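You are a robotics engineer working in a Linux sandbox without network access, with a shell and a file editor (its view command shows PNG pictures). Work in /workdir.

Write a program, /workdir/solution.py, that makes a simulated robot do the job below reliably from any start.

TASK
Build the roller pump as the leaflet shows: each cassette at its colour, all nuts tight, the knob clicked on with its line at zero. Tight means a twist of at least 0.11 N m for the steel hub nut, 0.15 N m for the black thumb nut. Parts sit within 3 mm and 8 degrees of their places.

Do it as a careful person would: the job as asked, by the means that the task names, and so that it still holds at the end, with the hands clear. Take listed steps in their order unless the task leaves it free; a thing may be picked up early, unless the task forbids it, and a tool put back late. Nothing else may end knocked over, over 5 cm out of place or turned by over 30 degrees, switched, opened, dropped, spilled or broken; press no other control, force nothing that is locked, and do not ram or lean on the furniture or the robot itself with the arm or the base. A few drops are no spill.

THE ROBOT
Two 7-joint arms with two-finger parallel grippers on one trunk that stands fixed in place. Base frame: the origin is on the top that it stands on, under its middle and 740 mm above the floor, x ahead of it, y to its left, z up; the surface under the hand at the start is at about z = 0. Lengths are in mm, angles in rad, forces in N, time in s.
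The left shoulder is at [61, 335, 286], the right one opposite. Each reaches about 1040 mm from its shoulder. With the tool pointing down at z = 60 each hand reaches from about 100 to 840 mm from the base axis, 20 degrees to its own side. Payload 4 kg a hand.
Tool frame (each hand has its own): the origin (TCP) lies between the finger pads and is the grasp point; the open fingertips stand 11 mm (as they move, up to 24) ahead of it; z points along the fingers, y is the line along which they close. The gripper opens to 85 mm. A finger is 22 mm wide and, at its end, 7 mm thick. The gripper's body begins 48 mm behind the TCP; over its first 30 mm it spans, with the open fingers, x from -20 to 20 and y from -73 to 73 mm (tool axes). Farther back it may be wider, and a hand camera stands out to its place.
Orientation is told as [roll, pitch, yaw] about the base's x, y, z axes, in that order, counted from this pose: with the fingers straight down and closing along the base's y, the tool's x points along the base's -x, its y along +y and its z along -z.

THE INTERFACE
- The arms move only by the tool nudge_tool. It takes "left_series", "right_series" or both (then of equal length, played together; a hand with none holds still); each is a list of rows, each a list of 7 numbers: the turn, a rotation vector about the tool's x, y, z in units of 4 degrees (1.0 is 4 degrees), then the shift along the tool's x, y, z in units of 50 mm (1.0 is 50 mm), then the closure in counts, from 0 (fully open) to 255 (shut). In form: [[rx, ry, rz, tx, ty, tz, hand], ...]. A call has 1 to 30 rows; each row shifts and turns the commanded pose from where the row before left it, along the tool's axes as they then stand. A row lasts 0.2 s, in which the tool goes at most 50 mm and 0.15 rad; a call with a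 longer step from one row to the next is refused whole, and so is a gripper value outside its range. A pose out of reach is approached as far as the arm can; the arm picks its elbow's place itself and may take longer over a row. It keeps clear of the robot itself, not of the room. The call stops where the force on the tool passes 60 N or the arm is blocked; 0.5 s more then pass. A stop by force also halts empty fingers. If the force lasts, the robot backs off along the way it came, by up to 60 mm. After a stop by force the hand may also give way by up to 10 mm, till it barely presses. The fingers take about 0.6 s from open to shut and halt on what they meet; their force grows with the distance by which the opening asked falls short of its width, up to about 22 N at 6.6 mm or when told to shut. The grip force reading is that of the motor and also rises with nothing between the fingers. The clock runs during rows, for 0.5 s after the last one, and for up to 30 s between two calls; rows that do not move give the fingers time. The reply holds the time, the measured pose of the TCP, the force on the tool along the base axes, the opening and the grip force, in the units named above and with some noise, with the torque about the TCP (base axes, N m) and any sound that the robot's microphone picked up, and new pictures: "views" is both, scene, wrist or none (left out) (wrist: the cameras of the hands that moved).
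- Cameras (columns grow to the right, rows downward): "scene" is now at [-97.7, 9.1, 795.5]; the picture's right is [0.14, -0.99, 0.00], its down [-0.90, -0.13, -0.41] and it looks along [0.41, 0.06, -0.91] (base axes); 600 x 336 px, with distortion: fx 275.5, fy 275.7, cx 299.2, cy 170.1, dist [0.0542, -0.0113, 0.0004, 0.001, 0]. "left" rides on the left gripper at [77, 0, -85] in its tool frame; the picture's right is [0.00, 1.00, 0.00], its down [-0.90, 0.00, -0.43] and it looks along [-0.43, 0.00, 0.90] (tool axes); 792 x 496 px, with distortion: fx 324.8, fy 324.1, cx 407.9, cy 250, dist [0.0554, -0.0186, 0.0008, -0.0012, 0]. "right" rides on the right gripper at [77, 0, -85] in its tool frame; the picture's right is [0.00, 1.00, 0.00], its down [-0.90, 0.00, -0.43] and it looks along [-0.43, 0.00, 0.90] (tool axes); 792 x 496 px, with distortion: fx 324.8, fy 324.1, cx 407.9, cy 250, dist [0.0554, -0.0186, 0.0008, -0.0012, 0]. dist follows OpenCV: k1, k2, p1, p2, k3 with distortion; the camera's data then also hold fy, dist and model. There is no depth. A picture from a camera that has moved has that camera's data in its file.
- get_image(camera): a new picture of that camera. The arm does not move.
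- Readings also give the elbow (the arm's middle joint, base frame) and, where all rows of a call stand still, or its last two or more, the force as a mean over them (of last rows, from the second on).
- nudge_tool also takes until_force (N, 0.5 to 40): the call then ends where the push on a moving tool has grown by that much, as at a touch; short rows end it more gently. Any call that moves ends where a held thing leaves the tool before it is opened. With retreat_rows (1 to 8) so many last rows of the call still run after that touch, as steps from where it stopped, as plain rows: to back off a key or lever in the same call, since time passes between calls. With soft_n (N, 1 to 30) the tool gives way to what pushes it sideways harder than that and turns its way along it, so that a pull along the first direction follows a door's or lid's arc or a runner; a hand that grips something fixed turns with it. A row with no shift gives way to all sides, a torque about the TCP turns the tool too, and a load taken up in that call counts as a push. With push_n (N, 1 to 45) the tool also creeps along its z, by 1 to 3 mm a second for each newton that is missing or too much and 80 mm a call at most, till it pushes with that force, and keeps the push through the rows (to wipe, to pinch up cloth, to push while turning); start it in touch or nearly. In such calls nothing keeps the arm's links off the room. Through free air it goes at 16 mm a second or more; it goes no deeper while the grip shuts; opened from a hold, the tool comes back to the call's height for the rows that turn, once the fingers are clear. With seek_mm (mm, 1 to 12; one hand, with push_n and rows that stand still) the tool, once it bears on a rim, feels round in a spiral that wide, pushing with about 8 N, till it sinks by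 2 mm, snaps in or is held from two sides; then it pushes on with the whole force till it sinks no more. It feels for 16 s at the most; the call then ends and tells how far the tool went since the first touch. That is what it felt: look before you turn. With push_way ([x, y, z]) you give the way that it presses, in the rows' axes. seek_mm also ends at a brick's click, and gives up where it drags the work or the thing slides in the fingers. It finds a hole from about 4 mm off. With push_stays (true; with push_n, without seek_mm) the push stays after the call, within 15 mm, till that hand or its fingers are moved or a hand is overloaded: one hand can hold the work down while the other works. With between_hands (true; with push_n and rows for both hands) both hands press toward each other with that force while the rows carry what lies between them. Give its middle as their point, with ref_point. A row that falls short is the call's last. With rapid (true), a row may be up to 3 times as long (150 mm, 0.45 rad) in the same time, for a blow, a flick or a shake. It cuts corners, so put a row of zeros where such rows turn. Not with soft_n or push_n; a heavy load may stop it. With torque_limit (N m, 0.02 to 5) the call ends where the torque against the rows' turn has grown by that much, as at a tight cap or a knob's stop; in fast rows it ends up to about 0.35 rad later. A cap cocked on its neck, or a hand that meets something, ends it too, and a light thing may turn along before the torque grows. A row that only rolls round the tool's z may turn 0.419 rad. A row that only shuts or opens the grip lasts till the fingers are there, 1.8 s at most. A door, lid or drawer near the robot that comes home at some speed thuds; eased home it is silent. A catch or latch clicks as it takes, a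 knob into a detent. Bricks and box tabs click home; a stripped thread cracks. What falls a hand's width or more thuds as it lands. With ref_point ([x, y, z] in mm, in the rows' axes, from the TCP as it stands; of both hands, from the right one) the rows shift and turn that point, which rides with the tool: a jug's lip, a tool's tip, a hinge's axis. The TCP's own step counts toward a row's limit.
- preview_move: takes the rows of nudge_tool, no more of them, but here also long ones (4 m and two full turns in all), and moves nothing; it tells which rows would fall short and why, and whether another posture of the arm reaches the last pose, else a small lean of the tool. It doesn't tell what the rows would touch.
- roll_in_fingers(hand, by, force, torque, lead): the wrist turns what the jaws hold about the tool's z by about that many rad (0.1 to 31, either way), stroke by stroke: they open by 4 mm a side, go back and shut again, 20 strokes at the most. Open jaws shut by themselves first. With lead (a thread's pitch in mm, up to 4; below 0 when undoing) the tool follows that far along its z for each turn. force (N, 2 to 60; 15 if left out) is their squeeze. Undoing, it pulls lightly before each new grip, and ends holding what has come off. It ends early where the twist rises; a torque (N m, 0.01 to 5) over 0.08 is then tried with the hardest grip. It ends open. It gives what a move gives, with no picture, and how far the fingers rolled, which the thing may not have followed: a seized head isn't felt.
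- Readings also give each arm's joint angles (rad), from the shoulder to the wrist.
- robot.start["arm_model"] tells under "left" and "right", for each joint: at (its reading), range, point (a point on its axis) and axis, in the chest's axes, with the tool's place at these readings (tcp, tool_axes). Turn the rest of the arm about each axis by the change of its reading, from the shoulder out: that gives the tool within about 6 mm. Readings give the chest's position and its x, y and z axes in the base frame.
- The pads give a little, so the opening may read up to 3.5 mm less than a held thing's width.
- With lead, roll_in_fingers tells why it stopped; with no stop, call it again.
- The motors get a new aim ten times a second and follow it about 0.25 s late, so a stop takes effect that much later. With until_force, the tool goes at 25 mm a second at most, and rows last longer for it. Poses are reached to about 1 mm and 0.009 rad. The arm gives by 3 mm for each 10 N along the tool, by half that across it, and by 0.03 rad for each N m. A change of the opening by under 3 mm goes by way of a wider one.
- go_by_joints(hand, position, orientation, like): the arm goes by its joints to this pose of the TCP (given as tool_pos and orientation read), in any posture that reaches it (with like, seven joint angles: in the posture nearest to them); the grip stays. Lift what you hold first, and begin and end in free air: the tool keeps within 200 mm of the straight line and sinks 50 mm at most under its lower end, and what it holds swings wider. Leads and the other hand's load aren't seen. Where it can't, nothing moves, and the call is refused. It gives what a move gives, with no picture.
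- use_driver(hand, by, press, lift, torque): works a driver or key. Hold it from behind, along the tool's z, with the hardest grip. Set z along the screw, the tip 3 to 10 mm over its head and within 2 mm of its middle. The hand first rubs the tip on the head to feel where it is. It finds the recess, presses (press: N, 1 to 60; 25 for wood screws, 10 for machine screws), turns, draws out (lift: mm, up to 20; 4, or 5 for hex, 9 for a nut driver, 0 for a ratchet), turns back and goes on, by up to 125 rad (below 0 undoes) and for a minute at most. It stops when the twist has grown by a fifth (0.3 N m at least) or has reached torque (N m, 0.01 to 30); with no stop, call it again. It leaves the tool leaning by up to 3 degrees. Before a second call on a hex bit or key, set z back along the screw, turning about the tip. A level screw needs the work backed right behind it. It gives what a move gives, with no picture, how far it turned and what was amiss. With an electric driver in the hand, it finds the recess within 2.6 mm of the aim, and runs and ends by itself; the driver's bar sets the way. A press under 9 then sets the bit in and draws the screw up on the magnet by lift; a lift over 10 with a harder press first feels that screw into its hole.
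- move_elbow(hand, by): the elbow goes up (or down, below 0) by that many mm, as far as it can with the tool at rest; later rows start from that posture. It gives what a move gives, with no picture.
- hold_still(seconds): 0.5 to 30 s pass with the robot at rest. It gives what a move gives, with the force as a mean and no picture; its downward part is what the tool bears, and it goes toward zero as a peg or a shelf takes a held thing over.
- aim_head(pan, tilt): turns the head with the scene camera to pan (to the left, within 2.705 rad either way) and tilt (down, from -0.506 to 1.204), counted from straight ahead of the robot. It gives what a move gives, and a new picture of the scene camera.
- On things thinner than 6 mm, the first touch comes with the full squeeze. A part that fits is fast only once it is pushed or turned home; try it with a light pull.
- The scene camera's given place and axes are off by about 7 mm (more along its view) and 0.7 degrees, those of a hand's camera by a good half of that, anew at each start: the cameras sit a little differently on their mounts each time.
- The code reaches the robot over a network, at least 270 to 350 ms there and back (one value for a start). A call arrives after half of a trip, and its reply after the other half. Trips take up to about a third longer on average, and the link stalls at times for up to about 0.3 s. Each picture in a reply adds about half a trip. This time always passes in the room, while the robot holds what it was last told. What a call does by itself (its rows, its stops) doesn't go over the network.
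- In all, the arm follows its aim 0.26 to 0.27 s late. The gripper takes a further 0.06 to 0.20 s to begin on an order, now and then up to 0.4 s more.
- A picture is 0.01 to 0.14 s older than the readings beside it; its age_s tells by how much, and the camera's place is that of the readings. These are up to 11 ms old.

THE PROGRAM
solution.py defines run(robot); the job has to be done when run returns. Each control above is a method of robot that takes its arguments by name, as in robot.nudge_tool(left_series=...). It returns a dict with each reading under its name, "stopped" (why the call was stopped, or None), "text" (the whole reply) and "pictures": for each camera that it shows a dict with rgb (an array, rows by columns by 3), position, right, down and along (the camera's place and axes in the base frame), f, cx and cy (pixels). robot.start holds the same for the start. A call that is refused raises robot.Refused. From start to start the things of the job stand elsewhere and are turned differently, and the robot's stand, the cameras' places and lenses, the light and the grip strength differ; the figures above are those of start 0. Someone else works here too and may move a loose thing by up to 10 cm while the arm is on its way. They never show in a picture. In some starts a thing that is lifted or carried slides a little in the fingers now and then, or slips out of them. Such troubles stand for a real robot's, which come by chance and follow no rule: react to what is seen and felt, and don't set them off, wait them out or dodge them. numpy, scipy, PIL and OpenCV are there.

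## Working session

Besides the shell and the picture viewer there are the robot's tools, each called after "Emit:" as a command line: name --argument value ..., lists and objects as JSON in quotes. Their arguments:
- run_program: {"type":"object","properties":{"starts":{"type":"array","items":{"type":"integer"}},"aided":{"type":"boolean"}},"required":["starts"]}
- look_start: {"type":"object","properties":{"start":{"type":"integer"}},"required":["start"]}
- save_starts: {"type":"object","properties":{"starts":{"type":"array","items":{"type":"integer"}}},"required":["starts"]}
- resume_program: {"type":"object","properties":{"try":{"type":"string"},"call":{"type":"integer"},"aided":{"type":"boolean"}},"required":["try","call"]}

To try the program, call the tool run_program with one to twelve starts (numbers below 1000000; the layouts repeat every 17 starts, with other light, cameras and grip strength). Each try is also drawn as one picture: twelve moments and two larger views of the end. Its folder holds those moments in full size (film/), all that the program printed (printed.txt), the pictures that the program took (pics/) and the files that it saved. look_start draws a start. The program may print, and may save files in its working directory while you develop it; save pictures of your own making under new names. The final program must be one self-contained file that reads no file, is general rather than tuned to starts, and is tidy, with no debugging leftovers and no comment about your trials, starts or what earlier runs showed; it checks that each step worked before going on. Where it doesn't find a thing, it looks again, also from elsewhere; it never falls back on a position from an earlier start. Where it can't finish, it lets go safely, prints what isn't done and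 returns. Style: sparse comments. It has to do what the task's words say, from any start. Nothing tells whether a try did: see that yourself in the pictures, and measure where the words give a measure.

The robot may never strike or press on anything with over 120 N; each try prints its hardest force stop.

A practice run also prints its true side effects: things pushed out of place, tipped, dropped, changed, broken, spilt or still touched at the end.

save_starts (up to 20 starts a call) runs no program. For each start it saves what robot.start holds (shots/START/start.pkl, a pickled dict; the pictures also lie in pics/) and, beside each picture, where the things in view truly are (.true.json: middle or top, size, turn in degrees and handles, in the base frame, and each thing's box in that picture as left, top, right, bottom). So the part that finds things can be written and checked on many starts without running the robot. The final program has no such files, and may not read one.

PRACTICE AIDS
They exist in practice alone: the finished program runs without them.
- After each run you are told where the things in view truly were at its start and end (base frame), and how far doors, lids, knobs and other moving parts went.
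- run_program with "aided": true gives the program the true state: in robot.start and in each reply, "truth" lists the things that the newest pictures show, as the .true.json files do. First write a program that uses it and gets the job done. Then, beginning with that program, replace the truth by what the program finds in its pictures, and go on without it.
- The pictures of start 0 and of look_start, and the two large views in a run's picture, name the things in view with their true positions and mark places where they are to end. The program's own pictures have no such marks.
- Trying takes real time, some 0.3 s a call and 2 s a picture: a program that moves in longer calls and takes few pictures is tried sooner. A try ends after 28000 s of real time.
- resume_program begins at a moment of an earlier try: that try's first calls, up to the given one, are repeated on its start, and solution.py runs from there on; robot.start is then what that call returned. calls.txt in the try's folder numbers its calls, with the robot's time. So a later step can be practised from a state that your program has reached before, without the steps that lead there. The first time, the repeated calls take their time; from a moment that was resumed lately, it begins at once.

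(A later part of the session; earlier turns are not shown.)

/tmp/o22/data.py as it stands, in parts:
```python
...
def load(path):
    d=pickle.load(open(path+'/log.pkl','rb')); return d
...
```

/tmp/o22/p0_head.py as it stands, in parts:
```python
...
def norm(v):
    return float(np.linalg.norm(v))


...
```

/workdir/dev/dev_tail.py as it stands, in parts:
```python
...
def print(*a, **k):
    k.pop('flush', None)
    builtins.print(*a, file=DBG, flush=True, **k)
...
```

Emit:
run_program --starts '[520,521,522,523,524,525,526,527,528,529]' --aided true

```text
start 520: the program ran to its end; ended at 248 s after 111 calls; force stops 0; side effects: none; picture: runs/029_start520/film.png
truly, at the start (base frame, mm): pump rotor middle [376.0, 248.0, 16.0], turned 108.0 degrees; pump roller middle [252.0, -31.0, 9.0], turned 38.0 degrees; pump roller middle [272.0, -78.0, 9.0], turned 99.0 degrees; pump roller middle [301.0, 24.0, 9.0], turned 179.0 degrees; rotor plate middle [150.0, 14.0, 7.0], turned -164.0 degrees; blue hose cassette middle [127.0, -217.0, 18.0], turned 63.0 degrees; orange hose cassette middle [179.0, -370.0, 18.0], turned -42.0 degrees; pump guard middle [293.0, -393.0, 16.0], turned -72.0 degrees; steel hub nut middle [366.0, -41.0, 7.0], turned 76.0 degrees; black thumb nut middle [224.0, -561.0, 7.0], turned -77.0 degrees; black thumb nut middle [410.0, -581.0, 7.0], turned 5.0 degrees; speed knob middle [568.0, 133.0, 9.0], turned 69.0 degrees; leaflet middle [593.0, -167.0, 133.0], turned -98.0 degrees; pump drive middle [323.0, -200.0, 54.0], turned -90.0 degrees; guard rest middle [293.0, -393.0, 7.0], turned -72.0 degrees
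truly, at the end (base frame, mm): pump rotor middle [376.0, 248.0, 16.0], turned 108.0 degrees; pump roller middle [252.0, -31.0, 9.0], turned 38.0 degrees; pump roller middle [89.0, 25.0, 9.0], turned -133.0 degrees; pump roller middle [362.0, -84.0, 9.0], turned 97.0 degrees; pump roller middle [281.0, 24.0, 9.0], turned -179.0 degrees; rotor plate middle [150.0, 14.0, 7.0], turned -164.0 degrees; blue hose cassette middle [127.0, -217.0, 18.0], turned 63.0 degrees; orange hose cassette middle [179.0, -370.0, 18.0], turned -42.0 degrees; pump guard middle [293.0, -393.0, 16.0], turned -72.0 degrees; steel hub nut middle [302.0, 36.0, 7.0], turned -165.0 degrees; black thumb nut middle [224.0, -561.0, 7.0], turned -77.0 degrees; speed knob middle [568.0, 133.0, 9.0], turned 69.0 degrees; pump drive middle [323.0, -200.0, 54.0], turned -90.0 degrees; leaflet middle [593.0, -167.0, 133.0], turned -98.0 degrees; guard rest middle [293.0, -393.0, 7.0], turned -72.0 degrees
d), key=lambda p: (p.kind in KINDS, -min(len(bench.mountings(p)), 1)))
                                                                                                                ~~~~~~~~~~~~~~~^^^
  File "solution.py", line 1426, in mountings
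    kind, seat = part.kind, self.open_seats(part.kind)[0]
                            ~~~~~~~~~~~~~~~~~~~~~~~~~~^^^
IndexError: list index out of range

start 521: the program ran to its end; ended at 631 s after 312 calls; force stops 0; side effects: none; picture: runs/029_start521/film.png
truly, at the start (base frame, mm): pump rotor middle [198.0, 301.0, 16.0], turned 92.0 degrees; pump roller middle [321.0, 228.0, 9.0], turned 176.0 degrees; pump roller middle [247.0, 182.0, 9.0], turned -123.0 degrees; pump roller middle [370.0, 273.0, 9.0], turned -154.0 degrees; rotor plate middle [369.0, 118.0, 7.0], turned -3.0 degrees; blue hose cassette middle [161.0, -93.0, 18.0], turned 89.0 degrees; orange hose cassette middle [198.0, -397.0, 18.0], turned 169.0 degrees; pump guard middle [309.0, -236.0, 16.0], turned -62.0 degrees; steel hub nut middle [428.0, 202.0, 7.0], turned -173.0 degrees; black thumb nut middle [191.0, -284.0, 7.0], turned 117.0 degrees; black thumb nut middle [361.0, -345.0, 7.0], turned -83.0 degrees; speed knob middle [475.0, 267.0, 9.0], turned 160.0 degrees; leaflet middle [560.0, -71.0, 133.0], turned -78.0 degrees; pump drive middle [323.0, -50.0, 54.0], turned -90.0 degrees; guard rest middle [309.0, -236.0, 7.0], turned -62.0 degrees
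truly, at the end (base frame, mm): pump roller middle [252.0, 103.0, 9.0], turned -41.0 degrees; pump roller middle [321.0, 226.0, 9.0], turned -178.0 degrees; pump roller middle [247.0, 182.0, 9.0], turned -123.0 degrees; pump roller middle [314.0, 274.0, 9.0], turned -152.0 degrees; rotor plate middle [369.0, 118.0, 7.0], turned -3.0 degrees; blue hose cassette middle [162.0, -94.0, 18.0], turned 90.0 degrees; orange hose cassette middle [198.0, -397.0, 18.0], turned 169.0 degrees; pump guard middle [309.0, -236.0, 16.0], turned -62.0 degrees; steel hub nut middle [428.0, 202.0, 7.0], turned -173.0 degrees; black thumb nut middle [191.0, -284.0, 7.0], turned 117.0 degrees; black thumb nut middle [143.0, -41.0, 7.0], turned -143.0 degrees; speed knob middle [400.0, -223.0, 9.0], turned -168.0 degrees; pump drive middle [323.0, -50.0, 54.0], turned -90.0 degrees; guard rest middle [309.0, -236.0, 7.0], turned -62.0 degrees; leaflet middle [560.0, -71.0, 133.0], turned -78.0 degrees
~~~~~~~^^^^^^^^^^^^^^^^^^^^^^^^^^^^^^^^^^^^^^^^^^^^^^^^^^^^^^^^^^^^^^
  File "solution.py", line 2179, in call
    r = getattr(self._r, name)(**kw)
           ~~~~~~~~~~~~^^
Refused: row 1 steps farther than a row can; nothing moved

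start 522: the program ran to its end; ended at 301 s after 153 calls; force stops 0; side effects: none; picture: runs/029_start522/film.png
truly, at the start (base frame, mm): pump rotor middle [526.0, 220.0, 16.0], turned -154.0 degrees; pump roller middle [336.0, 87.0, 9.0], turned -130.0 degrees; pump roller middle [320.0, 256.0, 9.0], turned -1.0 degrees; pump roller middle [299.0, 84.0, 9.0], turned -117.0 degrees; pump roller middle [306.0, 135.0, 9.0], turned -123.0 degrees; rotor plate middle [85.0, 173.0, 7.0], turned 60.0 degrees; blue hose cassette middle [171.0, -311.0, 18.0], turned -84.0 degrees; pump guard middle [336.0, -284.0, 16.0], turned -70.0 degrees; steel hub nut middle [422.0, 100.0, 7.0], turned 1.0 degrees; black thumb nut middle [385.0, -414.0, 7.0], turned -98.0 degrees; black thumb nut middle [369.0, -473.0, 7.0], turned -156.0 degrees; speed knob middle [289.0, 303.0, 9.0], turned -173.0 degrees; leaflet middle [602.0, -78.0, 133.0], turned -100.0 degrees; pump drive middle [323.0, -100.0, 54.0], turned -90.0 degrees; guard rest middle [336.0, -284.0, 7.0], turned -70.0 degrees
truly, at the end (base frame, mm): pump rotor middle [526.0, 220.0, 16.0], turned -154.0 degrees; pump roller middle [336.0, 87.0, 9.0], turned -130.0 degrees; pump roller middle [150.0, -50.0, 9.0], turned 157.0 degrees; pump roller middle [299.0, 84.0, 9.0], turned -117.0 degrees; pump roller middle [306.0, 136.0, 9.0], turned -94.0 degrees; rotor plate middle [85.0, 173.0, 7.0], turned 60.0 degrees; blue hose cassette middle [171.0, -311.0, 18.0], turned -84.0 degrees; orange hose cassette middle [189.0, -477.0, 18.0], turned -22.0 degrees; pump guard middle [336.0, -284.0, 16.0], turned -70.0 degrees; steel hub nut middle [450.0, 25.0, 7.0], turned 129.0 degrees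; speed knob middle [384.0, 148.0, 9.0], turned -178.0 degrees; pump drive middle [323.0, -100.0, 54.0], turned -90.0 degrees; leaflet middle [602.0, -78.0, 133.0], turned -100.0 degrees
d), key=lambda p: (p.kind in KINDS, -min(len(bench.mountings(p)), 1)))
                                                                                                                ~~~~~~~~~~~~~~~^^^
  File "solution.py", line 1426, in mountings
    kind, seat = part.kind, self.open_seats(part.kind)[0]
                            ~~~~~~~~~~~~~~~~~~~~~~~~~~^^^
IndexError: list index out of range

start 523: the program ran to its end; ended at 148 s after 61 calls; force stops 0; side effects: none; picture: runs/029_start523/film.png
truly, at the start (base frame, mm): pump rotor middle [274.0, 153.0, 16.0], turned 178.0 degrees; pump roller middle [150.0, 239.0, 9.0], turned -166.0 degrees; pump roller middle [244.0, 239.0, 9.0], turned -41.0 degrees; pump roller middle [129.0, 313.0, 9.0], turned 30.0 degrees; rotor plate middle [68.0, 115.0, 7.0], turned 58.0 degrees; blue hose cassette middle [54.0, -178.0, 18.0], turned 12.0 degrees; orange hose cassette middle [167.0, -215.0, 18.0], turned -98.0 degrees; pump guard middle [301.0, -240.0, 16.0], turned -88.0 degrees; steel hub nut middle [338.0, 250.0, 7.0], turned -112.0 degrees; black thumb nut middle [147.0, -332.0, 7.0], turned -111.0 degrees; black thumb nut middle [235.0, -318.0, 7.0], turned 172.0 degrees; speed knob middle [277.0, 290.0, 9.0], turned -151.0 degrees; leaflet middle [454.0, -39.0, 133.0], turned -92.0 degrees; pump drive middle [223.0, 0.0, 54.0], turned -90.0 degrees; guard rest middle [301.0, -240.0, 7.0], turned -88.0 degrees
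truly, at the end (base frame, mm): pump rotor middle [274.0, 153.0, 16.0], turned 178.0 degrees; pump roller middle [150.0, 239.0, 9.0], turned -166.0 degrees; pump roller middle [392.0, -324.0, 7.0], turned -4.0 degrees; pump roller middle [129.0, 313.0, 9.0], turned 30.0 degrees; rotor plate middle [68.0, 115.0, 7.0], turned 58.0 degrees; blue hose cassette middle [54.0, -178.0, 18.0], turned 12.0 degrees; orange hose cassette middle [167.0, -215.0, 18.0], turned -98.0 degrees; pump guard middle [301.0, -240.0, 16.0], turned -88.0 degrees; steel hub nut middle [338.0, 250.0, 7.0], turned -112.0 degrees; black thumb nut middle [147.0, -332.0, 7.0], turned -111.0 degrees; black thumb nut middle [235.0, -318.0, 7.0], turned 172.0 degrees; speed knob middle [277.0, 290.0, 9.0], turned -151.0 degrees; guard rest middle [301.0, -240.0, 7.0], turned -88.0 degrees; leaflet middle [454.0, -39.0, 133.0], turned -92.0 degrees; pump drive middle [223.0, 0.0, 54.0], turned -90.0 degrees
d), key=lambda p: (p.kind in KINDS, -min(len(bench.mountings(p)), 1)))
                                                                                                                ~~~~~~~~~~~~~~~^^^
  File "solution.py", line 1426, in mountings
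    kind, seat = part.kind, self.open_seats(part.kind)[0]
                            ~~~~~~~~~~~~~~~~~~~~~~~~~~^^^
IndexError: list index out of range

start 524: the program ran to its end; ended at 151 s after 59 calls; force stops 0; side effects: none; picture: runs/029_start524/film.png
truly, at the start (base frame, mm): pump rotor middle [126.0, 189.0, 16.0], turned 23.0 degrees; pump roller middle [220.0, 72.0, 9.0], turned 177.0 degrees; pump roller middle [209.0, 230.0, 9.0], turned -70.0 degrees; pump roller middle [193.0, 107.0, 9.0], turned -115.0 degrees; pump roller middle [366.0, 150.0, 9.0], turned -30.0 degrees; rotor plate middle [370.0, 69.0, 7.0], turned -31.0 degrees; blue hose cassette middle [271.0, -251.0, 18.0], turned 86.0 degrees; orange hose cassette middle [170.0, -387.0, 18.0], turned 99.0 degrees; pump guard middle [375.0, -281.0, 16.0], turned -80.0 degrees; steel hub nut middle [478.0, 202.0, 7.0], turned 129.0 degrees; black thumb nut middle [398.0, -393.0, 7.0], turned -145.0 degrees; black thumb nut middle [470.0, -394.0, 7.0], turned 6.0 degrees; speed knob middle [359.0, 231.0, 9.0], turned 119.0 degrees; leaflet middle [550.0, -140.0, 133.0], turned -89.0 degrees; pump drive middle [323.0, -100.0, 54.0], turned -90.0 degrees; guard rest middle [375.0, -281.0, 7.0], turned -80.0 degrees
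truly, at the end (base frame, mm): pump rotor middle [126.0, 189.0, 16.0], turned 23.0 degrees; pump roller middle [220.0, 72.0, 9.0], turned 177.0 degrees; pump roller middle [209.0, 230.0, 9.0], turned -70.0 degrees; pump roller middle [193.0, 107.0, 9.0], turned -115.0 degrees; pump roller middle [366.0, 150.0, 9.0], turned -30.0 degrees; rotor plate middle [370.0, 69.0, 7.0], turned -31.0 degrees; blue hose cassette middle [271.0, -251.0, 18.0], turned 86.0 degrees; orange hose cassette middle [170.0, -387.0, 18.0], turned 99.0 degrees; pump guard middle [375.0, -281.0, 16.0], turned -80.0 degrees; steel hub nut middle [478.0, 202.0, 7.0], turned 129.0 degrees; black thumb nut middle [393.0, -433.0, 7.0], turned -17.0 degrees; black thumb nut middle [470.0, -394.0, 7.0], turned 6.0 degrees; speed knob middle [359.0, 231.0, 9.0], turned 119.0 degrees; guard rest middle [375.0, -281.0, 7.0], turned -80.0 degrees; leaflet middle [550.0, -140.0, 133.0], turned -89.0 degrees; pump drive middle [323.0, -100.0, 54.0], turned -90.0 degrees
d), key=lambda p: (p.kind in KINDS, -min(len(bench.mountings(p)), 1)))
                                                                                                                ~~~~~~~~~~~~~~~^^^
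  File "solution.py", line 1426, in mountings
    kind, seat = part.kind, self.open_seats(part.kind)[0]
                            ~~~~~~~~~~~~~~~~~~~~~~~~~~^^^
IndexError: list index out of range

start 525: the program ran to its end; ended at 334 s after 167 calls; force stops 0; side effects: none; picture: runs/029_start525/film.png
truly, at the start (base frame, mm): pump rotor middle [371.0, 182.0, 16.0], turned 101.0 degrees; pump roller middle [209.0, 143.0, 9.0], turned 34.0 degrees; pump roller middle [214.0, 295.0, 9.0], turned 137.0 degrees; pump roller middle [169.0, 205.0, 9.0], turned -74.0 degrees; pump roller middle [323.0, 410.0, 9.0], turned -27.0 degrees; rotor plate middle [145.0, 129.0, 7.0], turned 81.0 degrees; blue hose cassette middle [107.0, -70.0, 18.0], turned -109.0 degrees; orange hose cassette middle [111.0, -196.0, 18.0], turned 82.0 degrees; pump guard middle [321.0, -191.0, 16.0], turned -101.0 degrees; steel hub nut middle [339.0, 293.0, 7.0], turned -76.0 degrees; black thumb nut middle [279.0, -366.0, 7.0], turned -136.0 degrees; black thumb nut middle [386.0, -315.0, 7.0], turned -173.0 degrees; speed knob middle [393.0, 261.0, 9.0], turned 153.0 degrees; leaflet middle [531.0, 5.0, 133.0], turned -89.0 degrees; pump drive middle [273.0, 0.0, 54.0], turned -90.0 degrees; guard rest middle [321.0, -191.0, 7.0], turned -101.0 degrees
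truly, at the end (base frame, mm): pump rotor middle [371.0, 182.0, 16.0], turned 101.0 degrees; pump roller middle [209.0, 143.0, 9.0], turned 34.0 degrees; pump roller middle [214.0, 295.0, 9.0], turned 137.0 degrees; pump roller middle [485.0, -300.0, 9.0], turned -137.0 degrees; pump roller middle [322.0, 411.0, 9.0], turned 1.0 degrees; rotor plate middle [145.0, 129.0, 7.0], turned 81.0 degrees; blue hose cassette middle [107.0, -70.0, 18.0], turned -109.0 degrees; orange hose cassette middle [111.0, -196.0, 18.0], turned 82.0 degrees; pump guard middle [321.0, -191.0, 16.0], turned -101.0 degrees; steel hub nut middle [339.0, 293.0, 7.0], turned -76.0 degrees; black thumb nut middle [279.0, -366.0, 7.0], turned -136.0 degrees; black thumb nut middle [385.0, -337.0, 7.0], turned 43.0 degrees; speed knob middle [435.0, 301.0, 9.0], turned 93.0 degrees; guard rest middle [321.0, -191.0, 7.0], turned -101.0 degrees; pump drive middle [273.0, 0.0, 54.0], turned -90.0 degrees; leaflet middle [532.0, 3.0, 133.0], turned -89.0 degrees
d), key=lambda p: (p.kind in KINDS, -min(len(bench.mountings(p)), 1)))
                                                                                                                ~~~~~~~~~~~~~~~^^^
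  File "solution.py", line 1426, in mountings
    kind, seat = part.kind, self.open_seats(part.kind)[0]
                            ~~~~~~~~~~~~~~~~~~~~~~~~~~^^^
IndexError: list index out of range

start 526: the program ran to its end; ended at 382 s after 177 calls; force stops 0; side effects: none; picture: runs/029_start526/film.png
truly, at the start (base frame, mm): pump rotor middle [324.0, 78.0, 16.0], turned -101.0 degrees; pump roller middle [285.0, -35.0, 9.0], turned -96.0 degrees; pump roller middle [250.0, 141.0, 9.0], turned 104.0 degrees; pump roller middle [297.0, -71.0, 9.0], turned 17.0 degrees; pump roller middle [349.0, 195.0, 9.0], turned -98.0 degrees; rotor plate middle [137.0, -115.0, 7.0], turned -119.0 degrees; blue hose cassette middle [240.0, -354.0, 18.0], turned 116.0 degrees; pump guard middle [376.0, -380.0, 16.0], turned -77.0 degrees; steel hub nut middle [361.0, -67.0, 7.0], turned -123.0 degrees; black thumb nut middle [294.0, -535.0, 7.0], turned 81.0 degrees; black thumb nut middle [377.0, -550.0, 7.0], turned 137.0 degrees; speed knob middle [443.0, 151.0, 9.0], turned 33.0 degrees; leaflet middle [556.0, -222.0, 133.0], turned -92.0 degrees; pump drive middle [323.0, -200.0, 54.0], turned -90.0 degrees; guard rest middle [376.0, -380.0, 7.0], turned -77.0 degrees
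truly, at the end (base frame, mm): pump rotor middle [324.0, 78.0, 16.0], turned -101.0 degrees; pump roller middle [224.0, -73.0, 9.0], turned -99.0 degrees; pump roller middle [250.0, 141.0, 9.0], turned 104.0 degrees; pump roller middle [297.0, -71.0, 9.0], turned 17.0 degrees; pump roller middle [348.0, 194.0, 9.0], turned -119.0 degrees; rotor plate middle [137.0, -115.0, 7.0], turned -119.0 degrees; blue hose cassette middle [240.0, -354.0, 18.0], turned 116.0 degrees; pump guard middle [376.0, -380.0, 16.0], turned -77.0 degrees; steel hub nut middle [365.0, -37.0, 7.0], turned -32.0 degrees; black thumb nut middle [294.0, -535.0, 7.0], turned 81.0 degrees; black thumb nut middle [549.0, -523.0, 7.0], turned 166.0 degrees; speed knob middle [401.0, 284.0, 9.0], turned -29.0 degrees; pump drive middle [323.0, -200.0, 54.0], turned -90.0 degrees; leaflet middle [556.0, -222.0, 133.0], turned -92.0 degrees; guard rest middle [376.0, -380.0, 7.0], turned -77.0 degrees
d), key=lambda p: (p.kind in KINDS, -min(len(bench.mountings(p)), 1)))
                                                                                                                ~~~~~~~~~~~~~~~^^^
  File "solution.py", line 1426, in mountings
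    kind, seat = part.kind, self.open_seats(part.kind)[0]
                            ~~~~~~~~~~~~~~~~~~~~~~~~~~^^^
IndexError: list index out of range

start 527: the program ran to its end; ended at 127 s after 54 calls; force stops 0; side effects: none; picture: runs/029_start527/film.png
truly, at the start (base frame, mm): pump rotor middle [334.0, 426.0, 16.0], turned -30.0 degrees; pump roller middle [223.0, 76.0, 9.0], turned -108.0 degrees; pump roller middle [329.0, 203.0, 9.0], turned 66.0 degrees; pump roller middle [285.0, 274.0, 9.0], turned -23.0 degrees; rotor plate middle [485.0, 399.0, 7.0], turned 79.0 degrees; blue hose cassette middle [162.0, -47.0, 18.0], turned 67.0 degrees; orange hose cassette middle [81.0, -200.0, 18.0], turned 23.0 degrees; pump guard middle [325.0, -184.0, 16.0], turned -72.0 degrees; steel hub nut middle [390.0, 249.0, 7.0], turned 104.0 degrees; black thumb nut middle [347.0, -297.0, 7.0], turned -173.0 degrees; black thumb nut middle [439.0, -359.0, 7.0], turned -42.0 degrees; speed knob middle [507.0, 288.0, 9.0], turned -46.0 degrees; pump drive middle [323.0, 0.0, 54.0], turned -90.0 degrees; leaflet middle [566.0, -59.0, 133.0], turned -94.0 degrees; guard rest middle [325.0, -184.0, 7.0], turned -72.0 degrees
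truly, at the end (base frame, mm): pump rotor middle [334.0, 426.0, 16.0], turned -30.0 degrees; pump roller middle [223.0, 76.0, 9.0], turned -108.0 degrees; pump roller middle [132.0, 201.0, 9.0], turned -133.0 degrees; rotor plate middle [485.0, 399.0, 7.0], turned 79.0 degrees; blue hose cassette middle [162.0, -47.0, 18.0], turned 67.0 degrees; orange hose cassette middle [81.0, -200.0, 18.0], turned 23.0 degrees; pump guard middle [325.0, -184.0, 16.0], turned -72.0 degrees; steel hub nut middle [390.0, 249.0, 7.0], turned 104.0 degrees; black thumb nut middle [334.0, -321.0, 13.0], turned 161.0 degrees; black thumb nut middle [439.0, -359.0, 7.0], turned -42.0 degrees; speed knob middle [507.0, 288.0, 9.0], turned -46.0 degrees; guard rest middle [325.0, -184.0, 7.0], turned -72.0 degrees; pump drive middle [323.0, 0.0, 54.0], turned -90.0 degrees; leaflet middle [566.0, -59.0, 133.0], turned -94.0 degrees
d), key=lambda p: (p.kind in KINDS, -min(len(bench.mountings(p)), 1)))
                                                                                                                ~~~~~~~~~~~~~~~^^^
  File "solution.py", line 1426, in mountings
    kind, seat = part.kind, self.open_seats(part.kind)[0]
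                            ~~~~~~~~~~~~~~~~~~~~~~~~~~^^^
IndexError: list index out of range

start 528: the program ran to its end; ended at 124 s after 50 calls; force stops 0; side effects: none; picture: runs/029_start528/film.png
truly, at the start (base frame, mm): pump rotor middle [153.0, 150.0, 16.0], turned -70.0 degrees; pump roller middle [167.0, 65.0, 9.0], turned 126.0 degrees; pump roller middle [89.0, 234.0, 9.0], turned -67.0 degrees; pump roller middle [339.0, 161.0, 9.0], turned 99.0 degrees; pump roller middle [367.0, 197.0, 9.0], turned -90.0 degrees; rotor plate middle [259.0, 88.0, 7.0], turned 123.0 degrees; blue hose cassette middle [199.0, -208.0, 18.0], turned 160.0 degrees; orange hose cassette middle [-10.0, -206.0, 18.0], turned -35.0 degrees; pump guard middle [301.0, -234.0, 16.0], turned -83.0 degrees; steel hub nut middle [345.0, 73.0, 7.0], turned -25.0 degrees; black thumb nut middle [226.0, -330.0, 7.0], turned 168.0 degrees; black thumb nut middle [384.0, -436.0, 7.0], turned -100.0 degrees; speed knob middle [393.0, 336.0, 9.0], turned -11.0 degrees; leaflet middle [535.0, -101.0, 133.0], turned -103.0 degrees; pump drive middle [273.0, -50.0, 54.0], turned -90.0 degrees; guard rest middle [301.0, -234.0, 7.0], turned -83.0 degrees
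truly, at the end (base frame, mm): pump rotor middle [153.0, 150.0, 16.0], turned -70.0 degrees; pump roller middle [136.0, 60.0, 7.0], turned 96.0 degrees; pump roller middle [89.0, 234.0, 9.0], turned -67.0 degrees; pump roller middle [339.0, 161.0, 9.0], turned 99.0 degrees; rotor plate middle [259.0, 88.0, 7.0], turned 123.0 degrees; blue hose cassette middle [199.0, -208.0, 18.0], turned 160.0 degrees; orange hose cassette middle [-10.0, -206.0, 18.0], turned -35.0 degrees; pump guard middle [301.0, -234.0, 16.0], turned -83.0 degrees; steel hub nut middle [345.0, 73.0, 7.0], turned -25.0 degrees; black thumb nut middle [226.0, -330.0, 7.0], turned 168.0 degrees; black thumb nut middle [384.0, -436.0, 7.0], turned -100.0 degrees; speed knob middle [393.0, 336.0, 9.0], turned -11.0 degrees; pump drive middle [273.0, -50.0, 54.0], turned -90.0 degrees; guard rest middle [301.0, -234.0, 7.0], turned -83.0 degrees; leaflet middle [535.0, -101.0, 133.0], turned -103.0 degrees
d), key=lambda p: (p.kind in KINDS, -min(len(bench.mountings(p)), 1)))
                                                                                                                ~~~~~~~~~~~~~~~^^^
  File "solution.py", line 1426, in mountings
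    kind, seat = part.kind, self.open_seats(part.kind)[0]
                            ~~~~~~~~~~~~~~~~~~~~~~~~~~^^^
IndexError: list index out of range

start 529: the program ran to its end; ended at 470 s after 217 calls; force stops 0; side effects: none; picture: runs/029_start529/film.png
truly, at the start (base frame, mm): pump rotor middle [409.0, 125.0, 16.0], turned 89.0 degrees; pump roller middle [356.0, 9.0, 9.0], turned 78.0 degrees; pump roller middle [340.0, 82.0, 9.0], turned -146.0 degrees; pump roller middle [384.0, 47.0, 9.0], turned -45.0 degrees; rotor plate middle [254.0, -351.0, 7.0], turned -171.0 degrees; blue hose cassette middle [159.0, -313.0, 18.0], turned 1.0 degrees; pump guard middle [382.0, -367.0, 16.0], turned -94.0 degrees; steel hub nut middle [376.0, -59.0, 7.0], turned 43.0 degrees; black thumb nut middle [285.0, -464.0, 7.0], turned -19.0 degrees; black thumb nut middle [353.0, -515.0, 7.0], turned -114.0 degrees; speed knob middle [483.0, 127.0, 9.0], turned -88.0 degrees; leaflet middle [573.0, -330.0, 133.0], turned -76.0 degrees; pump drive middle [323.0, -200.0, 54.0], turned -90.0 degrees; guard rest middle [382.0, -367.0, 7.0], turned -94.0 degrees
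truly, at the end (base frame, mm): pump rotor middle [409.0, 125.0, 16.0], turned 89.0 degrees; pump roller middle [474.0, -50.0, 9.0], turned 106.0 degrees; pump roller middle [340.0, 82.0, 9.0], turned -146.0 degrees; pump roller middle [215.0, 78.0, 9.0], turned -15.0 degrees; pump roller middle [251.0, -49.0, 9.0], turned 21.0 degrees; rotor plate middle [254.0, -351.0, 7.0], turned -171.0 degrees; blue hose cassette middle [159.0, -313.0, 18.0], turned 1.0 degrees; orange hose cassette middle [161.0, -459.0, 18.0], turned 62.0 degrees; pump guard middle [382.0, -367.0, 16.0], turned -94.0 degrees; steel hub nut middle [566.0, -628.0, 7.0], turned 111.0 degrees; black thumb nut middle [285.0, -464.0, 7.0], turned -19.0 degrees; black thumb nut middle [353.0, -515.0, 7.0], turned -114.0 degrees; speed knob middle [560.0, 230.0, 9.0], turned 135.0 degrees; leaflet middle [629.0, -419.0, 133.0], turned -75.0 degrees; guard rest middle [382.0, -367.0, 7.0], turned -94.0 degrees; pump drive middle [323.0, -200.0, 54.0], turned -90.0 degrees
d), key=lambda p: (p.kind in KINDS, -min(len(bench.mountings(p)), 1)))
                                                                                                                ~~~~~~~~~~~~~~~^^^
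  File "solution.py", line 1426, in mountings
    kind, seat = part.kind, self.open_seats(part.kind)[0]
                            ~~~~~~~~~~~~~~~~~~~~~~~~~~^^^
IndexError: list index out of range
```

```bash
cd /workdir/dev; cp final_v1.py ../solution.py; tail -42 ../runs/029_start521/dbg.txt | cut -c1-200; echo; cat /tmp/tipped.txt /tmp/edge.txt | cut -c1-170
```

```text
  File "solution.py", line 2338, in experiment
    if rng.random() < 0.65: tip(kind)
                            ~~~^^^^^^
  File "solution.py", line 2309, in tip
    job.find_missing(3)
    ~~~~~~~~~~~~~~~~^^^
  File "solution.py", line 1793, in find_missing
    self.inspect(part)
    ~~~~~~~~~~~~^^^^^^
  File "solution.py", line 2274, in told
    inspect(guess)
    ~~~~~~~^^^^^^^
  File "solution.py", line 1746, in inspect
    views, screens = self.look_at(guess, 2), bench.screens()
                     ~~~~~~~~~~~~^^^^^^^^^^
  File "solution.py", line 1678, in look_at
    return list(islice(self.look_from(islice(self.bench.viewpoints(part, self.last_arm), count + 2)), count))
  File "solution.py", line 1670, in look_from
    self.go(arm, pose)
    ~~~~~~~^^^^^^^^^^^
  File "solution.py", line 1660, in go
    self.travel(arm, goal)
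    ~~~~~~~~~~~^^^^^^^^^^^
  File "solution.py", line 1639, in travel
    arm.move(*way, step=35 if arm.load else 45)
    ~~~~~~~~^^^^^^^^^^^^^^^^^^^^^^^^^^^^^^^^^^^
  File "solution.py", line 892, in move
    stopped, aim = self.play(self.rows(poses[:count])), poses[count - 1]
                   ~~~~~~~~~^^^^^^^^^^^^^^^^^^^^^^^^^^
  File "solution.py", line 872, in play
    reply = self.note(self.robot.nudge_tool(**{self.name + '_series': rows[first:first + 30]}, **options))
                      ~~~~~~~~~~~~~~~~~~~~~^^^^^^^^^^^^^^^^^^^^^^^^^^^^^^^^^^^^^^^^^^^^^^^^^^^^^^^^^^^^^^
  File "solution.py", line 2179, in call
    r = getattr(self._r, name)(**kw)
           ~~~~~~~~~~~~^^
Refused: row 1 steps farther than a row can; nothing moved

cpu 57.586400446

(15, True, 'knob', 2, array([391., -75.]), 10, ['slide [-29.  41.   0.]', 'r:turn knob2', 'r:turn knob1'], 21)
(61, False, 'plate', 0, array([105.,  37.]), 15, ['FAIL'], 17)
(84, True, 'orange cassette', 2, array([ 131., -198.]), 6, ['slide [-25. -43.   0.]', 'l:move orange cassette2', 'l:turn orange cassette2', 'l:turn orange cassette1'], 5)
(109, True, 'blue cassette', 1, array([ 203., -160.]), 8, ['slide [ 18. -47.   0.]', 'l:move blue cassette1', 'l:turn blue cassette1'], 8)
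0.9916666666666667 3.2416666666666667
(92, False, 'base', 'hub nut', 2, array([  44., -275.]), ['FAIL'], 13)
(96, False, 'trunk', 'knob', 2, array([26., 60.]), ['FAIL'], 69)
(97, False, 'trunk', 'roller', 1, array([58., 25.]), ['FAIL'], 15)
(101, False, 'trunk', 'roller', 1, array([ 58., -17.]), ['FAIL'], 14)
(102, False, 'trunk', 'hub nut', 0, array([63., 20.]), ['FAIL'], 25)
(109, False, 'trunk', 'thumb nut', 2, array([ 14., -60.]), ['FAIL'], 18)
(111, False, 'trunk', 'hub nut', 0, array([ 63., -14.]), ['FAIL'], 30)
(115, False, 'drive', 'thumb nut', 2, array([316., -92.]), ['FAIL'], 26)
(117, False, 'drive', 'roller', 1, array([316.,  92.]), ['l:turn roller1', 'l:move roller0', 'l:move roller0', 'l:move roller0', 'l:move roller0', 'l:move roller0', 'l:mo
(125, False, 'drive', 'hub nut', 3, array([132.,  -3.]), ['FAIL'], 75)
leaflet 48 of 48
drive 29 of 32
parts 16 of 16
base 15 of 16
trunk 10 of 16
```

```bash
cd /workdir/dev; cat > f4.py <<'EOF'
import pickle,glob,sys,numpy as np
for f in sorted(glob.glob('/workdir/runs/%s*/log.pkl'%sys.argv[1])):
    try: L=pickle.load(open(f,'rb'))[0]
    except Exception as e: continue
    last={}
    for e in L:
        if len(e)!=4: break
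        n,name,kw,r=e
        for t in r.get('truth') or []:
            if t['name'] in ('leaflet','pump drive','guard rest'):
                c=np.array(t['centre']); o=last.get(t['name'])
                if o is not None and np.linalg.norm(c-o[1])>6: print(f.split('/')[3],t['name'],o[0],'->',n,o[1],c,round(r.get('t',0)))
                last[t['name']]=(n,c)
EOF
python f4.py 0; grep -n "STAG\|Trying\|trouble\|pick\|set down" ../runs/029_start529/dbg.txt | cut -c1-170
```

```text
11:[34 94] pick roller 0 [216.1  79.   -0. ] left 10.65 14.70 [0. 0.] 181.88
21:[52 133] STAGING leaflet [ 464.29 -127.2     0.  ] 3.91
22:[52 133] pick roller 0 [356.33   8.95  -0.  ] left -9.29 14.70 [-24.    41.57] 308.52
31:[68 168] set down [ 464.29 -127.2     0.  ] [1.09 0.1  1.72] [-0.8  0.   1. ]
32:[70 171] STAGED roller 0 leaflet [np.float64(159.4), np.float64(194.8), np.float64(193.7), np.float64(3.9)]
33:[70 171] pick roller 0 [ 465.39 -127.11    0.  ] left -5.69 14.70 [-32.65  15.16] 84.75
40:[84 201] set down [475. -50.   0.] [-0.59  0.41 -0.02] [-0.7  0.6  1.2]
42:[86 204] pick hub nut 0 [376.12 -58.58   0.  ] right 14.04 24 [ 0. -0.] 160.65
53:[111 254] STAGING leaflet [ 573.68 -562.09    0.  ] 3.17
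54:[111 254] pick hub nut 0 [400.2  -71.81  -0.  ] right -13.33 24 [-23.18   6.21] 151.04
59:[121 280] trouble in setup the right hand fell short of its aim
62:[128 291] set down [ 575.   -625.      0.37] [-1.99 -1.18 10.86] [-1.7 -0.6  0.8]
67:[134 303] pick roller 0 [215.72  78.64  -0.  ] left 10.65 14.70 [0. 0.] 181.78
77:[153 343] STAGING drive [ 241.83 -110.98    0.  ] 3.65
78:[153 343] pick roller 0 [383.77  46.76  -0.  ] right -1.97 14.70 [-10.39   6.  ] 170.61
85:[166 373] trouble in setup the right hand was stopped: stopped in row 1 (right hand): the held thing left the tool; the commanded pose is now the measured one
90:[175 390] pick roller 0 [ 245.84 -102.84   -0.  ] right 0.67 14.70 [-11.59  -3.11] 135.13
97:[189 416] set down [250. -50.   0.] [0.84 0.39 0.06] [-1.1 -0.3  0.2]
99:[191 419] pick knob 0 [482.94 126.82   0.  ] left 13.93 26 [0. 0.] 181.49Traceback (most recent call last):
  File "/workdir/dev/f4.py", line 9, in <module>
    for t in r.get('truth') or []:
             ^^^^^
AttributeError: 'str' object has no attribute 'get'
```

```bash
cd /workdir/dev; sed -i "s/        n,name,kw,r=e/        n,name,kw,r=e\n        if not isinstance(r,dict): break/" f4.py; time python f4.py 0; sed -n 53,66p ../runs/029_start529/dbg.txt | cut -c1-260; grep -v "^  File\|^    " ../runs/029_start521/dbg.txt | tail -14 | cut -c1-260
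```

```text
013_start9 pump drive 156 -> 157 [ 323. -200.   54.] [283. -89.  54.] 412
015_start16 guard rest 68 -> 69 [ 376. -380.    7.] [ 366. -379.    7.] 208
029_start529 leaflet 64 -> 65 [ 573. -330.  133.] [ 577. -335.  133.] 162
029_start529 leaflet 119 -> 120 [ 577. -335.  133.] [ 611. -425.  133.] 279
029_start529 leaflet 120 -> 121 [ 611. -425.  133.] [ 627. -420.  133.] 280
[111 254] STAGING leaflet [ 573.68 -562.09    0.  ] 3.17
[111 254] pick hub nut 0 [400.2  -71.81  -0.  ] right -13.33 24 [-23.18   6.21] 151.04
[113 264] sight [0.02 0.29 0.  ] -0.00 0.79 0.43
[115 267] close [-0.3  -0.54  0.  ] -0.00 0.79
[118 271] shut 24.90 [-0.48 -0.26 -0.32] [ 0.26 -0.2   0.01]
[118 271] held [ 1.96 -0.06 28.9 ] [-0.17  0.07 -0.07] [ 0.   -0.87  0.  ] 0.75
[121 280] trouble in setup the right hand fell short of its aim
[126 288] in hand [0.05 0.16 0.31] [-0.    0.22 -0.  ] 0.65
   <128 nudge_tool> stopped in row 3 (right hand): the force on the tool changed by as much as was asked; the commanded pose now lies on the row's line, as far along as the tool got
[128 291] set down [ 575.   -625.      0.37] [-1.99 -1.18 10.86] [-1.7 -0.6  0.8]
[134 303]   upright 0.66 0.69
[134 303] inspected hub nut hub nut 0 [ 565.78 -627.69    0.  ] -0.00 0.66 0.69 True
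[134 303]    truth ([566.0, -628.0, 7.0], 0)
[134 303] CHECKPOINT mended 2
   <301 move_elbow> left hand out of reach, approached as far as the arm can: row 1
   <303 move_elbow> left hand out of reach, approached as far as the arm can: row 1
   <305 move_elbow> left hand out of reach, approached as far as the arm can: row 1
   <307 move_elbow> left hand out of reach, approached as far as the arm can: row 1
   <309 move_elbow> left hand out of reach, approached as far as the arm can: row 1
   <310 nudge_tool> left hand out of reach, approached as far as the arm can: row 1 (row 1: the arm would meet the robot's body; short by 3.0 mm and 0.122 rad)
   <311 move_elbow> left hand out of reach, approached as far as the arm can: row 1
~~~~~~~^^^^^^^^^^^^^^^^^^^^^^^^^^^^^^^^^^^^^^^^^^^^^^^^^^^^^^^^^^^^^^
Refused: row 1 steps farther than a row can; nothing moved

Traceback (most recent call last):
Refused: row 1 steps farther than a row can; nothing moved

cpu 57.586400446
real	0m6.168s
user	0m3.303s
sys	0m0.737s
```

```bash
cd /workdir/dev; cat > f5.py <<'EOF'
import pickle,glob,sys,numpy as np
np.set_printoptions(precision=2,suppress=True,linewidth=200)
L=pickle.load(open(glob.glob('/workdir/runs/%s*/log.pkl'%sys.argv[1])[0],'rb'))[0]
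h=sys.argv[2]
for n,name,kw,r in L:
    if int(sys.argv[3])<=n<=int(sys.argv[4]):
        T={t['name']:t for t in r.get('truth') or []}; t=T.get(sys.argv[5] if len(sys.argv)>5 else 'leaflet')
        print(n,name,len(kw.get(h+'_series',[])),r.get('t'),np.round(r[h+'_tool_pos']),np.round(r[h+'_orientation'],2),np.array(r[h+'_force']),np.array(r[h+'_joint angles']),np.round(r[h+'_elbow']),r.get('heard'),t and (t['centre'],t.get('turn',t.get('yaw')),t.get('tilt')),(r['stopped'] or '')[:50])
EOF
python f5.py 029_start529 right 118 128; python f5.py 029_start529 left 62 70;  python f5.py 029_start521 left 296 312; ls ../runs/029_start529/film
```

```text
118 nudge_tool 1 271.2 [403. -63.  27.] [ 0.   -0.42 -1.83] [-0.7 -0.3  0.4] [ 0.71  0.92 -0.17  1.5   0.36  1.14  0.26] [ 318. -117.  543.] None ([577.0, -335.0, 133.0], -77.0, 0) 
119 nudge_tool 5 273.4 [412. -25. 124.] [ 0.   -0.42 -1.83] [-0.2 -0.4 -0.5] [ 0.74  0.83 -0.19  1.3   0.31  1.42  0.3 ] [ 297. -125.  573.] None ([577.0, -335.0, 133.0], -77.0, 0) 
120 nudge_tool 23 278.9 [ 575. -572.  116.] [ 0.   -0.42  1.71] [ 0.2 -0.1 -0.3] [-0.49  1.01  0.29  0.95 -0.52  1.55 -0.64] [ 372. -503.  510.] None ([611.0, -425.0, 133.0], -78.0, 0) 
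121 nudge_tool 2 280.2 [ 571. -576.   67.] [-0.01 -0.42  1.72] [-17.    0.8  25.3] [-0.51  1.06  0.27  1.   -0.53  1.45 -0.59] [ 378. -512.  489.] None ([627.0, -420.0, 133.0], -75.0, 0) 
122 nudge_tool 2 281.6 [ 571. -576.   67.] [-0.01 -0.42  1.72] [-16.9   1.6  25.8] [-0.51  1.06  0.27  1.   -0.53  1.45 -0.59] [ 378. -512.  489.] None ([627.0, -420.0, 133.0], -75.0, 0) 
123 nudge_tool 5 283.5 [ 576. -572.  137.] [ 0.   -0.42  1.71] [-0.2  0.5  0. ] [-0.5   0.99  0.28  0.92 -0.51  1.59 -0.67] [ 367. -503.  516.] None ([629.0, -418.0, 133.0], -75.0, 0) 
124 nudge_tool 4 285.3 [ 571. -635.  117.] [ 0.01 -0.42  1.18] [-1.5 -0.1 -1.4] [-0.58  0.97  0.37  1.05 -0.69  1.42 -0.93] [ 348. -527.  522.] None ([629.0, -418.0, 133.0], -75.0, 0) 
125 nudge_tool 2 286.8 [ 573. -634.   53.] [ 0.   -0.42  1.19] [0.8 0.1 0.5] [-0.58  1.04  0.35  1.11 -0.72  1.29 -0.86] [ 362. -536.  500.] None ([629.0, -418.0, 133.0], -75.0, 0) 
126 nudge_tool 1 288.0 [ 573. -634.   53.] [ 0.   -0.42  1.19] [-0.4 -0.4  0. ] [-0.58  1.04  0.35  1.11 -0.72  1.29 -0.87] [ 363. -535.  497.] None ([629.0, -418.0, 133.0], -75.0, 0) 
127 nudge_tool 1 289.4 [ 570. -635.   40.] [-0.   -0.42  1.19] [-2.  -1.6  3.5] [-0.59  1.06  0.34  1.12 -0.72  1.27 -0.84] [ 368. -539.  491.] None ([629.0, -418.0, 133.0], -75.0, 0) 
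128 nudge_tool 10 291.1 [ 569. -636.   38.] [ 0.   -0.42  1.18] [-1.7 -0.6  0.8] [-0.59  1.06  0.34  1.11 -0.72  1.28 -0.85] [ 361. -540.  488.] None ([629.0, -418.0, 133.0], -75.0, 0) stopped in row 3 (right hand): the force on the to
62 nudge_tool 1 155.6 [367.  14.  30.] [0.   0.84 0.53] [ 0.8 -0.4  0.3] [ 0.28  1.06 -0.17  1.48 -0.52  1.22  2.55] [413. 233. 490.] None ([573.0, -330.0, 133.0], -76.0, 0) 
63 nudge_tool 5 157.8 [427.  50. 103.] [0.   0.84 0.53] [-0.2 -0.3  0.1] [ 0.21  1.   -0.14  1.29 -0.48  1.48  2.49] [406. 258. 516.] None ([573.0, -330.0, 133.0], -76.0, 0) 
64 nudge_tool 7 160.1 [ 465. -116.  121.] [0.   0.84 1.39] [-0.6  0.8 -0.1] [ 0.32  0.83 -0.22  1.67 -1.1   0.73  2.19] [355. 239. 570.] None ([573.0, -330.0, 133.0], -76.0, 0) 
65 nudge_tool 2 162.2 [ 466. -117.   56.] [-0.    0.84  1.4 ] [-0.6 -0.1 -0.3] [ 0.28  0.96 -0.28  1.68 -1.18  0.63  2.35] [392. 240. 526.] None ([577.0, -335.0, 133.0], -77.0, 0) 
66 nudge_tool 1 164.0 [ 466. -116.   55.] [0.01 0.84 1.41] [0.5 0.1 0. ] [ 0.29  0.96 -0.27  1.67 -1.17  0.64  2.33] [390. 240. 525.] None ([577.0, -335.0, 133.0], -77.0, 0) 
67 nudge_tool 1 165.4 [ 466. -117.   39.] [-0.    0.74  1.4 ] [0.7 0.6 0.5] [ 0.37  0.95 -0.21  1.66 -1.11  0.59  2.23] [380. 208. 531.] None ([577.0, -335.0, 133.0], -77.0, 0) 
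68 nudge_tool 8 167.7 [ 467. -118.   31.] [-0.    0.74  1.4 ] [-0.8  0.   1. ] [ 0.38  0.97 -0.2   1.64 -1.12  0.61  2.25] [382. 206. 523.] None ([577.0, -335.0, 133.0], -77.0, 0) stopped in row 7 (left hand): the force on the too
69 nudge_tool 1 169.2 [ 467. -118.   31.] [-0.    0.74  1.4 ] [-1.2  0.3  1.2] [ 0.38  0.97 -0.2   1.64 -1.12  0.61  2.25] [382. 206. 523.] None ([577.0, -335.0, 133.0], -77.0, 0) 
70 nudge_tool 5 171.1 [472. -87. 124.] [-0.    0.74  1.39] [-0.4 -1.  -0.2] [ 0.35  0.77 -0.14  1.67 -0.99  0.76  2.06] [336. 236. 590.] None ([577.0, -335.0, 133.0], -77.0, 0) 
296 nudge_tool 1 611.5 [142. -38. 112.] [ 0.  -0.   2.1] [ 0.3 -0.6  0.4] [ 2.13  0.7   1.18  2.05  2.33 -0.97 -2.61] [-79.  90. 604.] None ([560.0, -71.0, 133.0], -78.0, 0) 
297 move_elbow 0 613.7 [142. -38. 112.] [0.  0.  2.1] [ 0.1 -0.5  0.2] [ 1.89  0.52  0.76  2.04  2.63 -0.78 -2.92] [ -0. 124. 648.] None ([560.0, -71.0, 133.0], -78.0, 0) 
298 nudge_tool 1 614.8 [147. -39. 109.] [ 0.04 -0.03  2.23] [ 1.  -0.6  0.1] [ 1.9   0.57  0.85  2.03  2.5  -0.85 -2.9 ] [ -9. 111. 636.] None ([560.0, -71.0, 133.0], -78.0, 0) 
299 move_elbow 0 616.2 [147. -40. 109.] [ 0.04 -0.03  2.23] [ 0.1 -0.4  0. ] [ 1.83  0.53  0.74  2.02  2.58 -0.81 -2.98] [ 10. 115. 647.] None ([560.0, -71.0, 133.0], -78.0, 0) 
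300 nudge_tool 1 617.4 [153. -39. 110.] [ 0.06 -0.06  2.37] [0.2 0.3 0.1] [ 1.84  0.58  0.84  2.01  2.48 -0.89 -2.98] [  4. 105. 636.] None ([560.0, -71.0, 133.0], -78.0, 0) 
301 move_elbow 0 618.8 [153. -39. 109.] [ 0.06 -0.06  2.37] [ 0.1 -0.2 -0.6] [ 1.78  0.55  0.73  2.01  2.55 -0.84 -3.05] [ 23. 112. 643.] None ([560.0, -71.0, 133.0], -78.0, 0) 
302 nudge_tool 1 619.9 [156. -40. 108.] [ 0.08 -0.1   2.5 ] [-0.2 -0.7 -0.8] [ 1.8   0.59  0.84  2.    2.44 -0.93 -3.06] [ 16.  99. 633.] None ([560.0, -71.0, 133.0], -78.0, 0) 
303 move_elbow 0 621.1 [156. -40. 108.] [ 0.08 -0.1   2.5 ] [ 0.3 -0.3  0.1] [ 1.8   0.59  0.83  2.    2.44 -0.93 -3.06] [ 16.  99. 633.] None ([560.0, -71.0, 133.0], -78.0, 0) 
304 nudge_tool 1 622.2 [162. -38. 106.] [ 0.08 -0.16  2.62] [-0.2  0.4 -0.7] [ 1.81  0.66  0.95  1.98  2.35 -1.04 -3.06] [  8.  73. 614.] None ([560.0, -71.0, 133.0], -78.0, 0) 
305 move_elbow 0 623.5 [162. -38. 107.] [ 0.08 -0.16  2.62] [-0.5  0.  -0.3] [ 1.81  0.66  0.95  1.98  2.35 -1.04 -3.06] [  8.  73. 614.] None ([560.0, -71.0, 133.0], -78.0, 0) 
306 nudge_tool 1 624.6 [167. -39. 106.] [ 0.08 -0.2   2.75] [-0.2  0.2  0.1] [ 1.83  0.74  1.08  1.96  2.25 -1.17 -3.06] [ -7.  49. 595.] None ([560.0, -71.0, 133.0], -78.0, 0) 
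307 move_elbow 0 625.8 [167. -39. 106.] [ 0.08 -0.2   2.75] [ 0.2 -0.1  0.5] [ 1.83  0.74  1.08  1.96  2.25 -1.17 -3.06] [ -7.  49. 595.] None ([560.0, -71.0, 133.0], -78.0, 0) 
308 nudge_tool 1 627.0 [172. -40. 105.] [ 0.06 -0.26  2.88] [ 0.2 -0.5 -1.4] [ 1.85  0.88  1.26  1.93  2.14 -1.36 -3.06] [-21.  12. 548.] None ([560.0, -71.0, 133.0], -78.0, 0) 
309 move_elbow 0 628.2 [171. -41. 105.] [ 0.06 -0.26  2.88] [0.3 0.8 0.4] [ 1.85  0.88  1.26  1.93  2.14 -1.37 -3.06] [-20.  12. 553.] None ([560.0, -71.0, 133.0], -78.0, 0) 
310 nudge_tool 1 629.4 [171. -40. 105.] [ 0.06 -0.26  2.89] [0.2 0.  0.2] [ 1.85  0.88  1.26  1.94  2.13 -1.36 -3.06] [-20.  12. 553.] None ([560.0, -71.0, 133.0], -78.0, 0) 
311 move_elbow 0 630.6 [171. -40. 105.] [ 0.06 -0.26  2.89] [0.  0.1 1.1] [ 1.85  0.88  1.26  1.94  2.13 -1.36 -3.06] [-20.  12. 553.] None ([560.0, -71.0, 133.0], -78.0, 0) 
00_0s.png
01_34s.png
02_55s.png
03_84s.png
04_111s.png
05_140s.png
06_168s.png
07_214s.png
08_263s.png
09_328s.png
10_389s.png
11_470s.png
```

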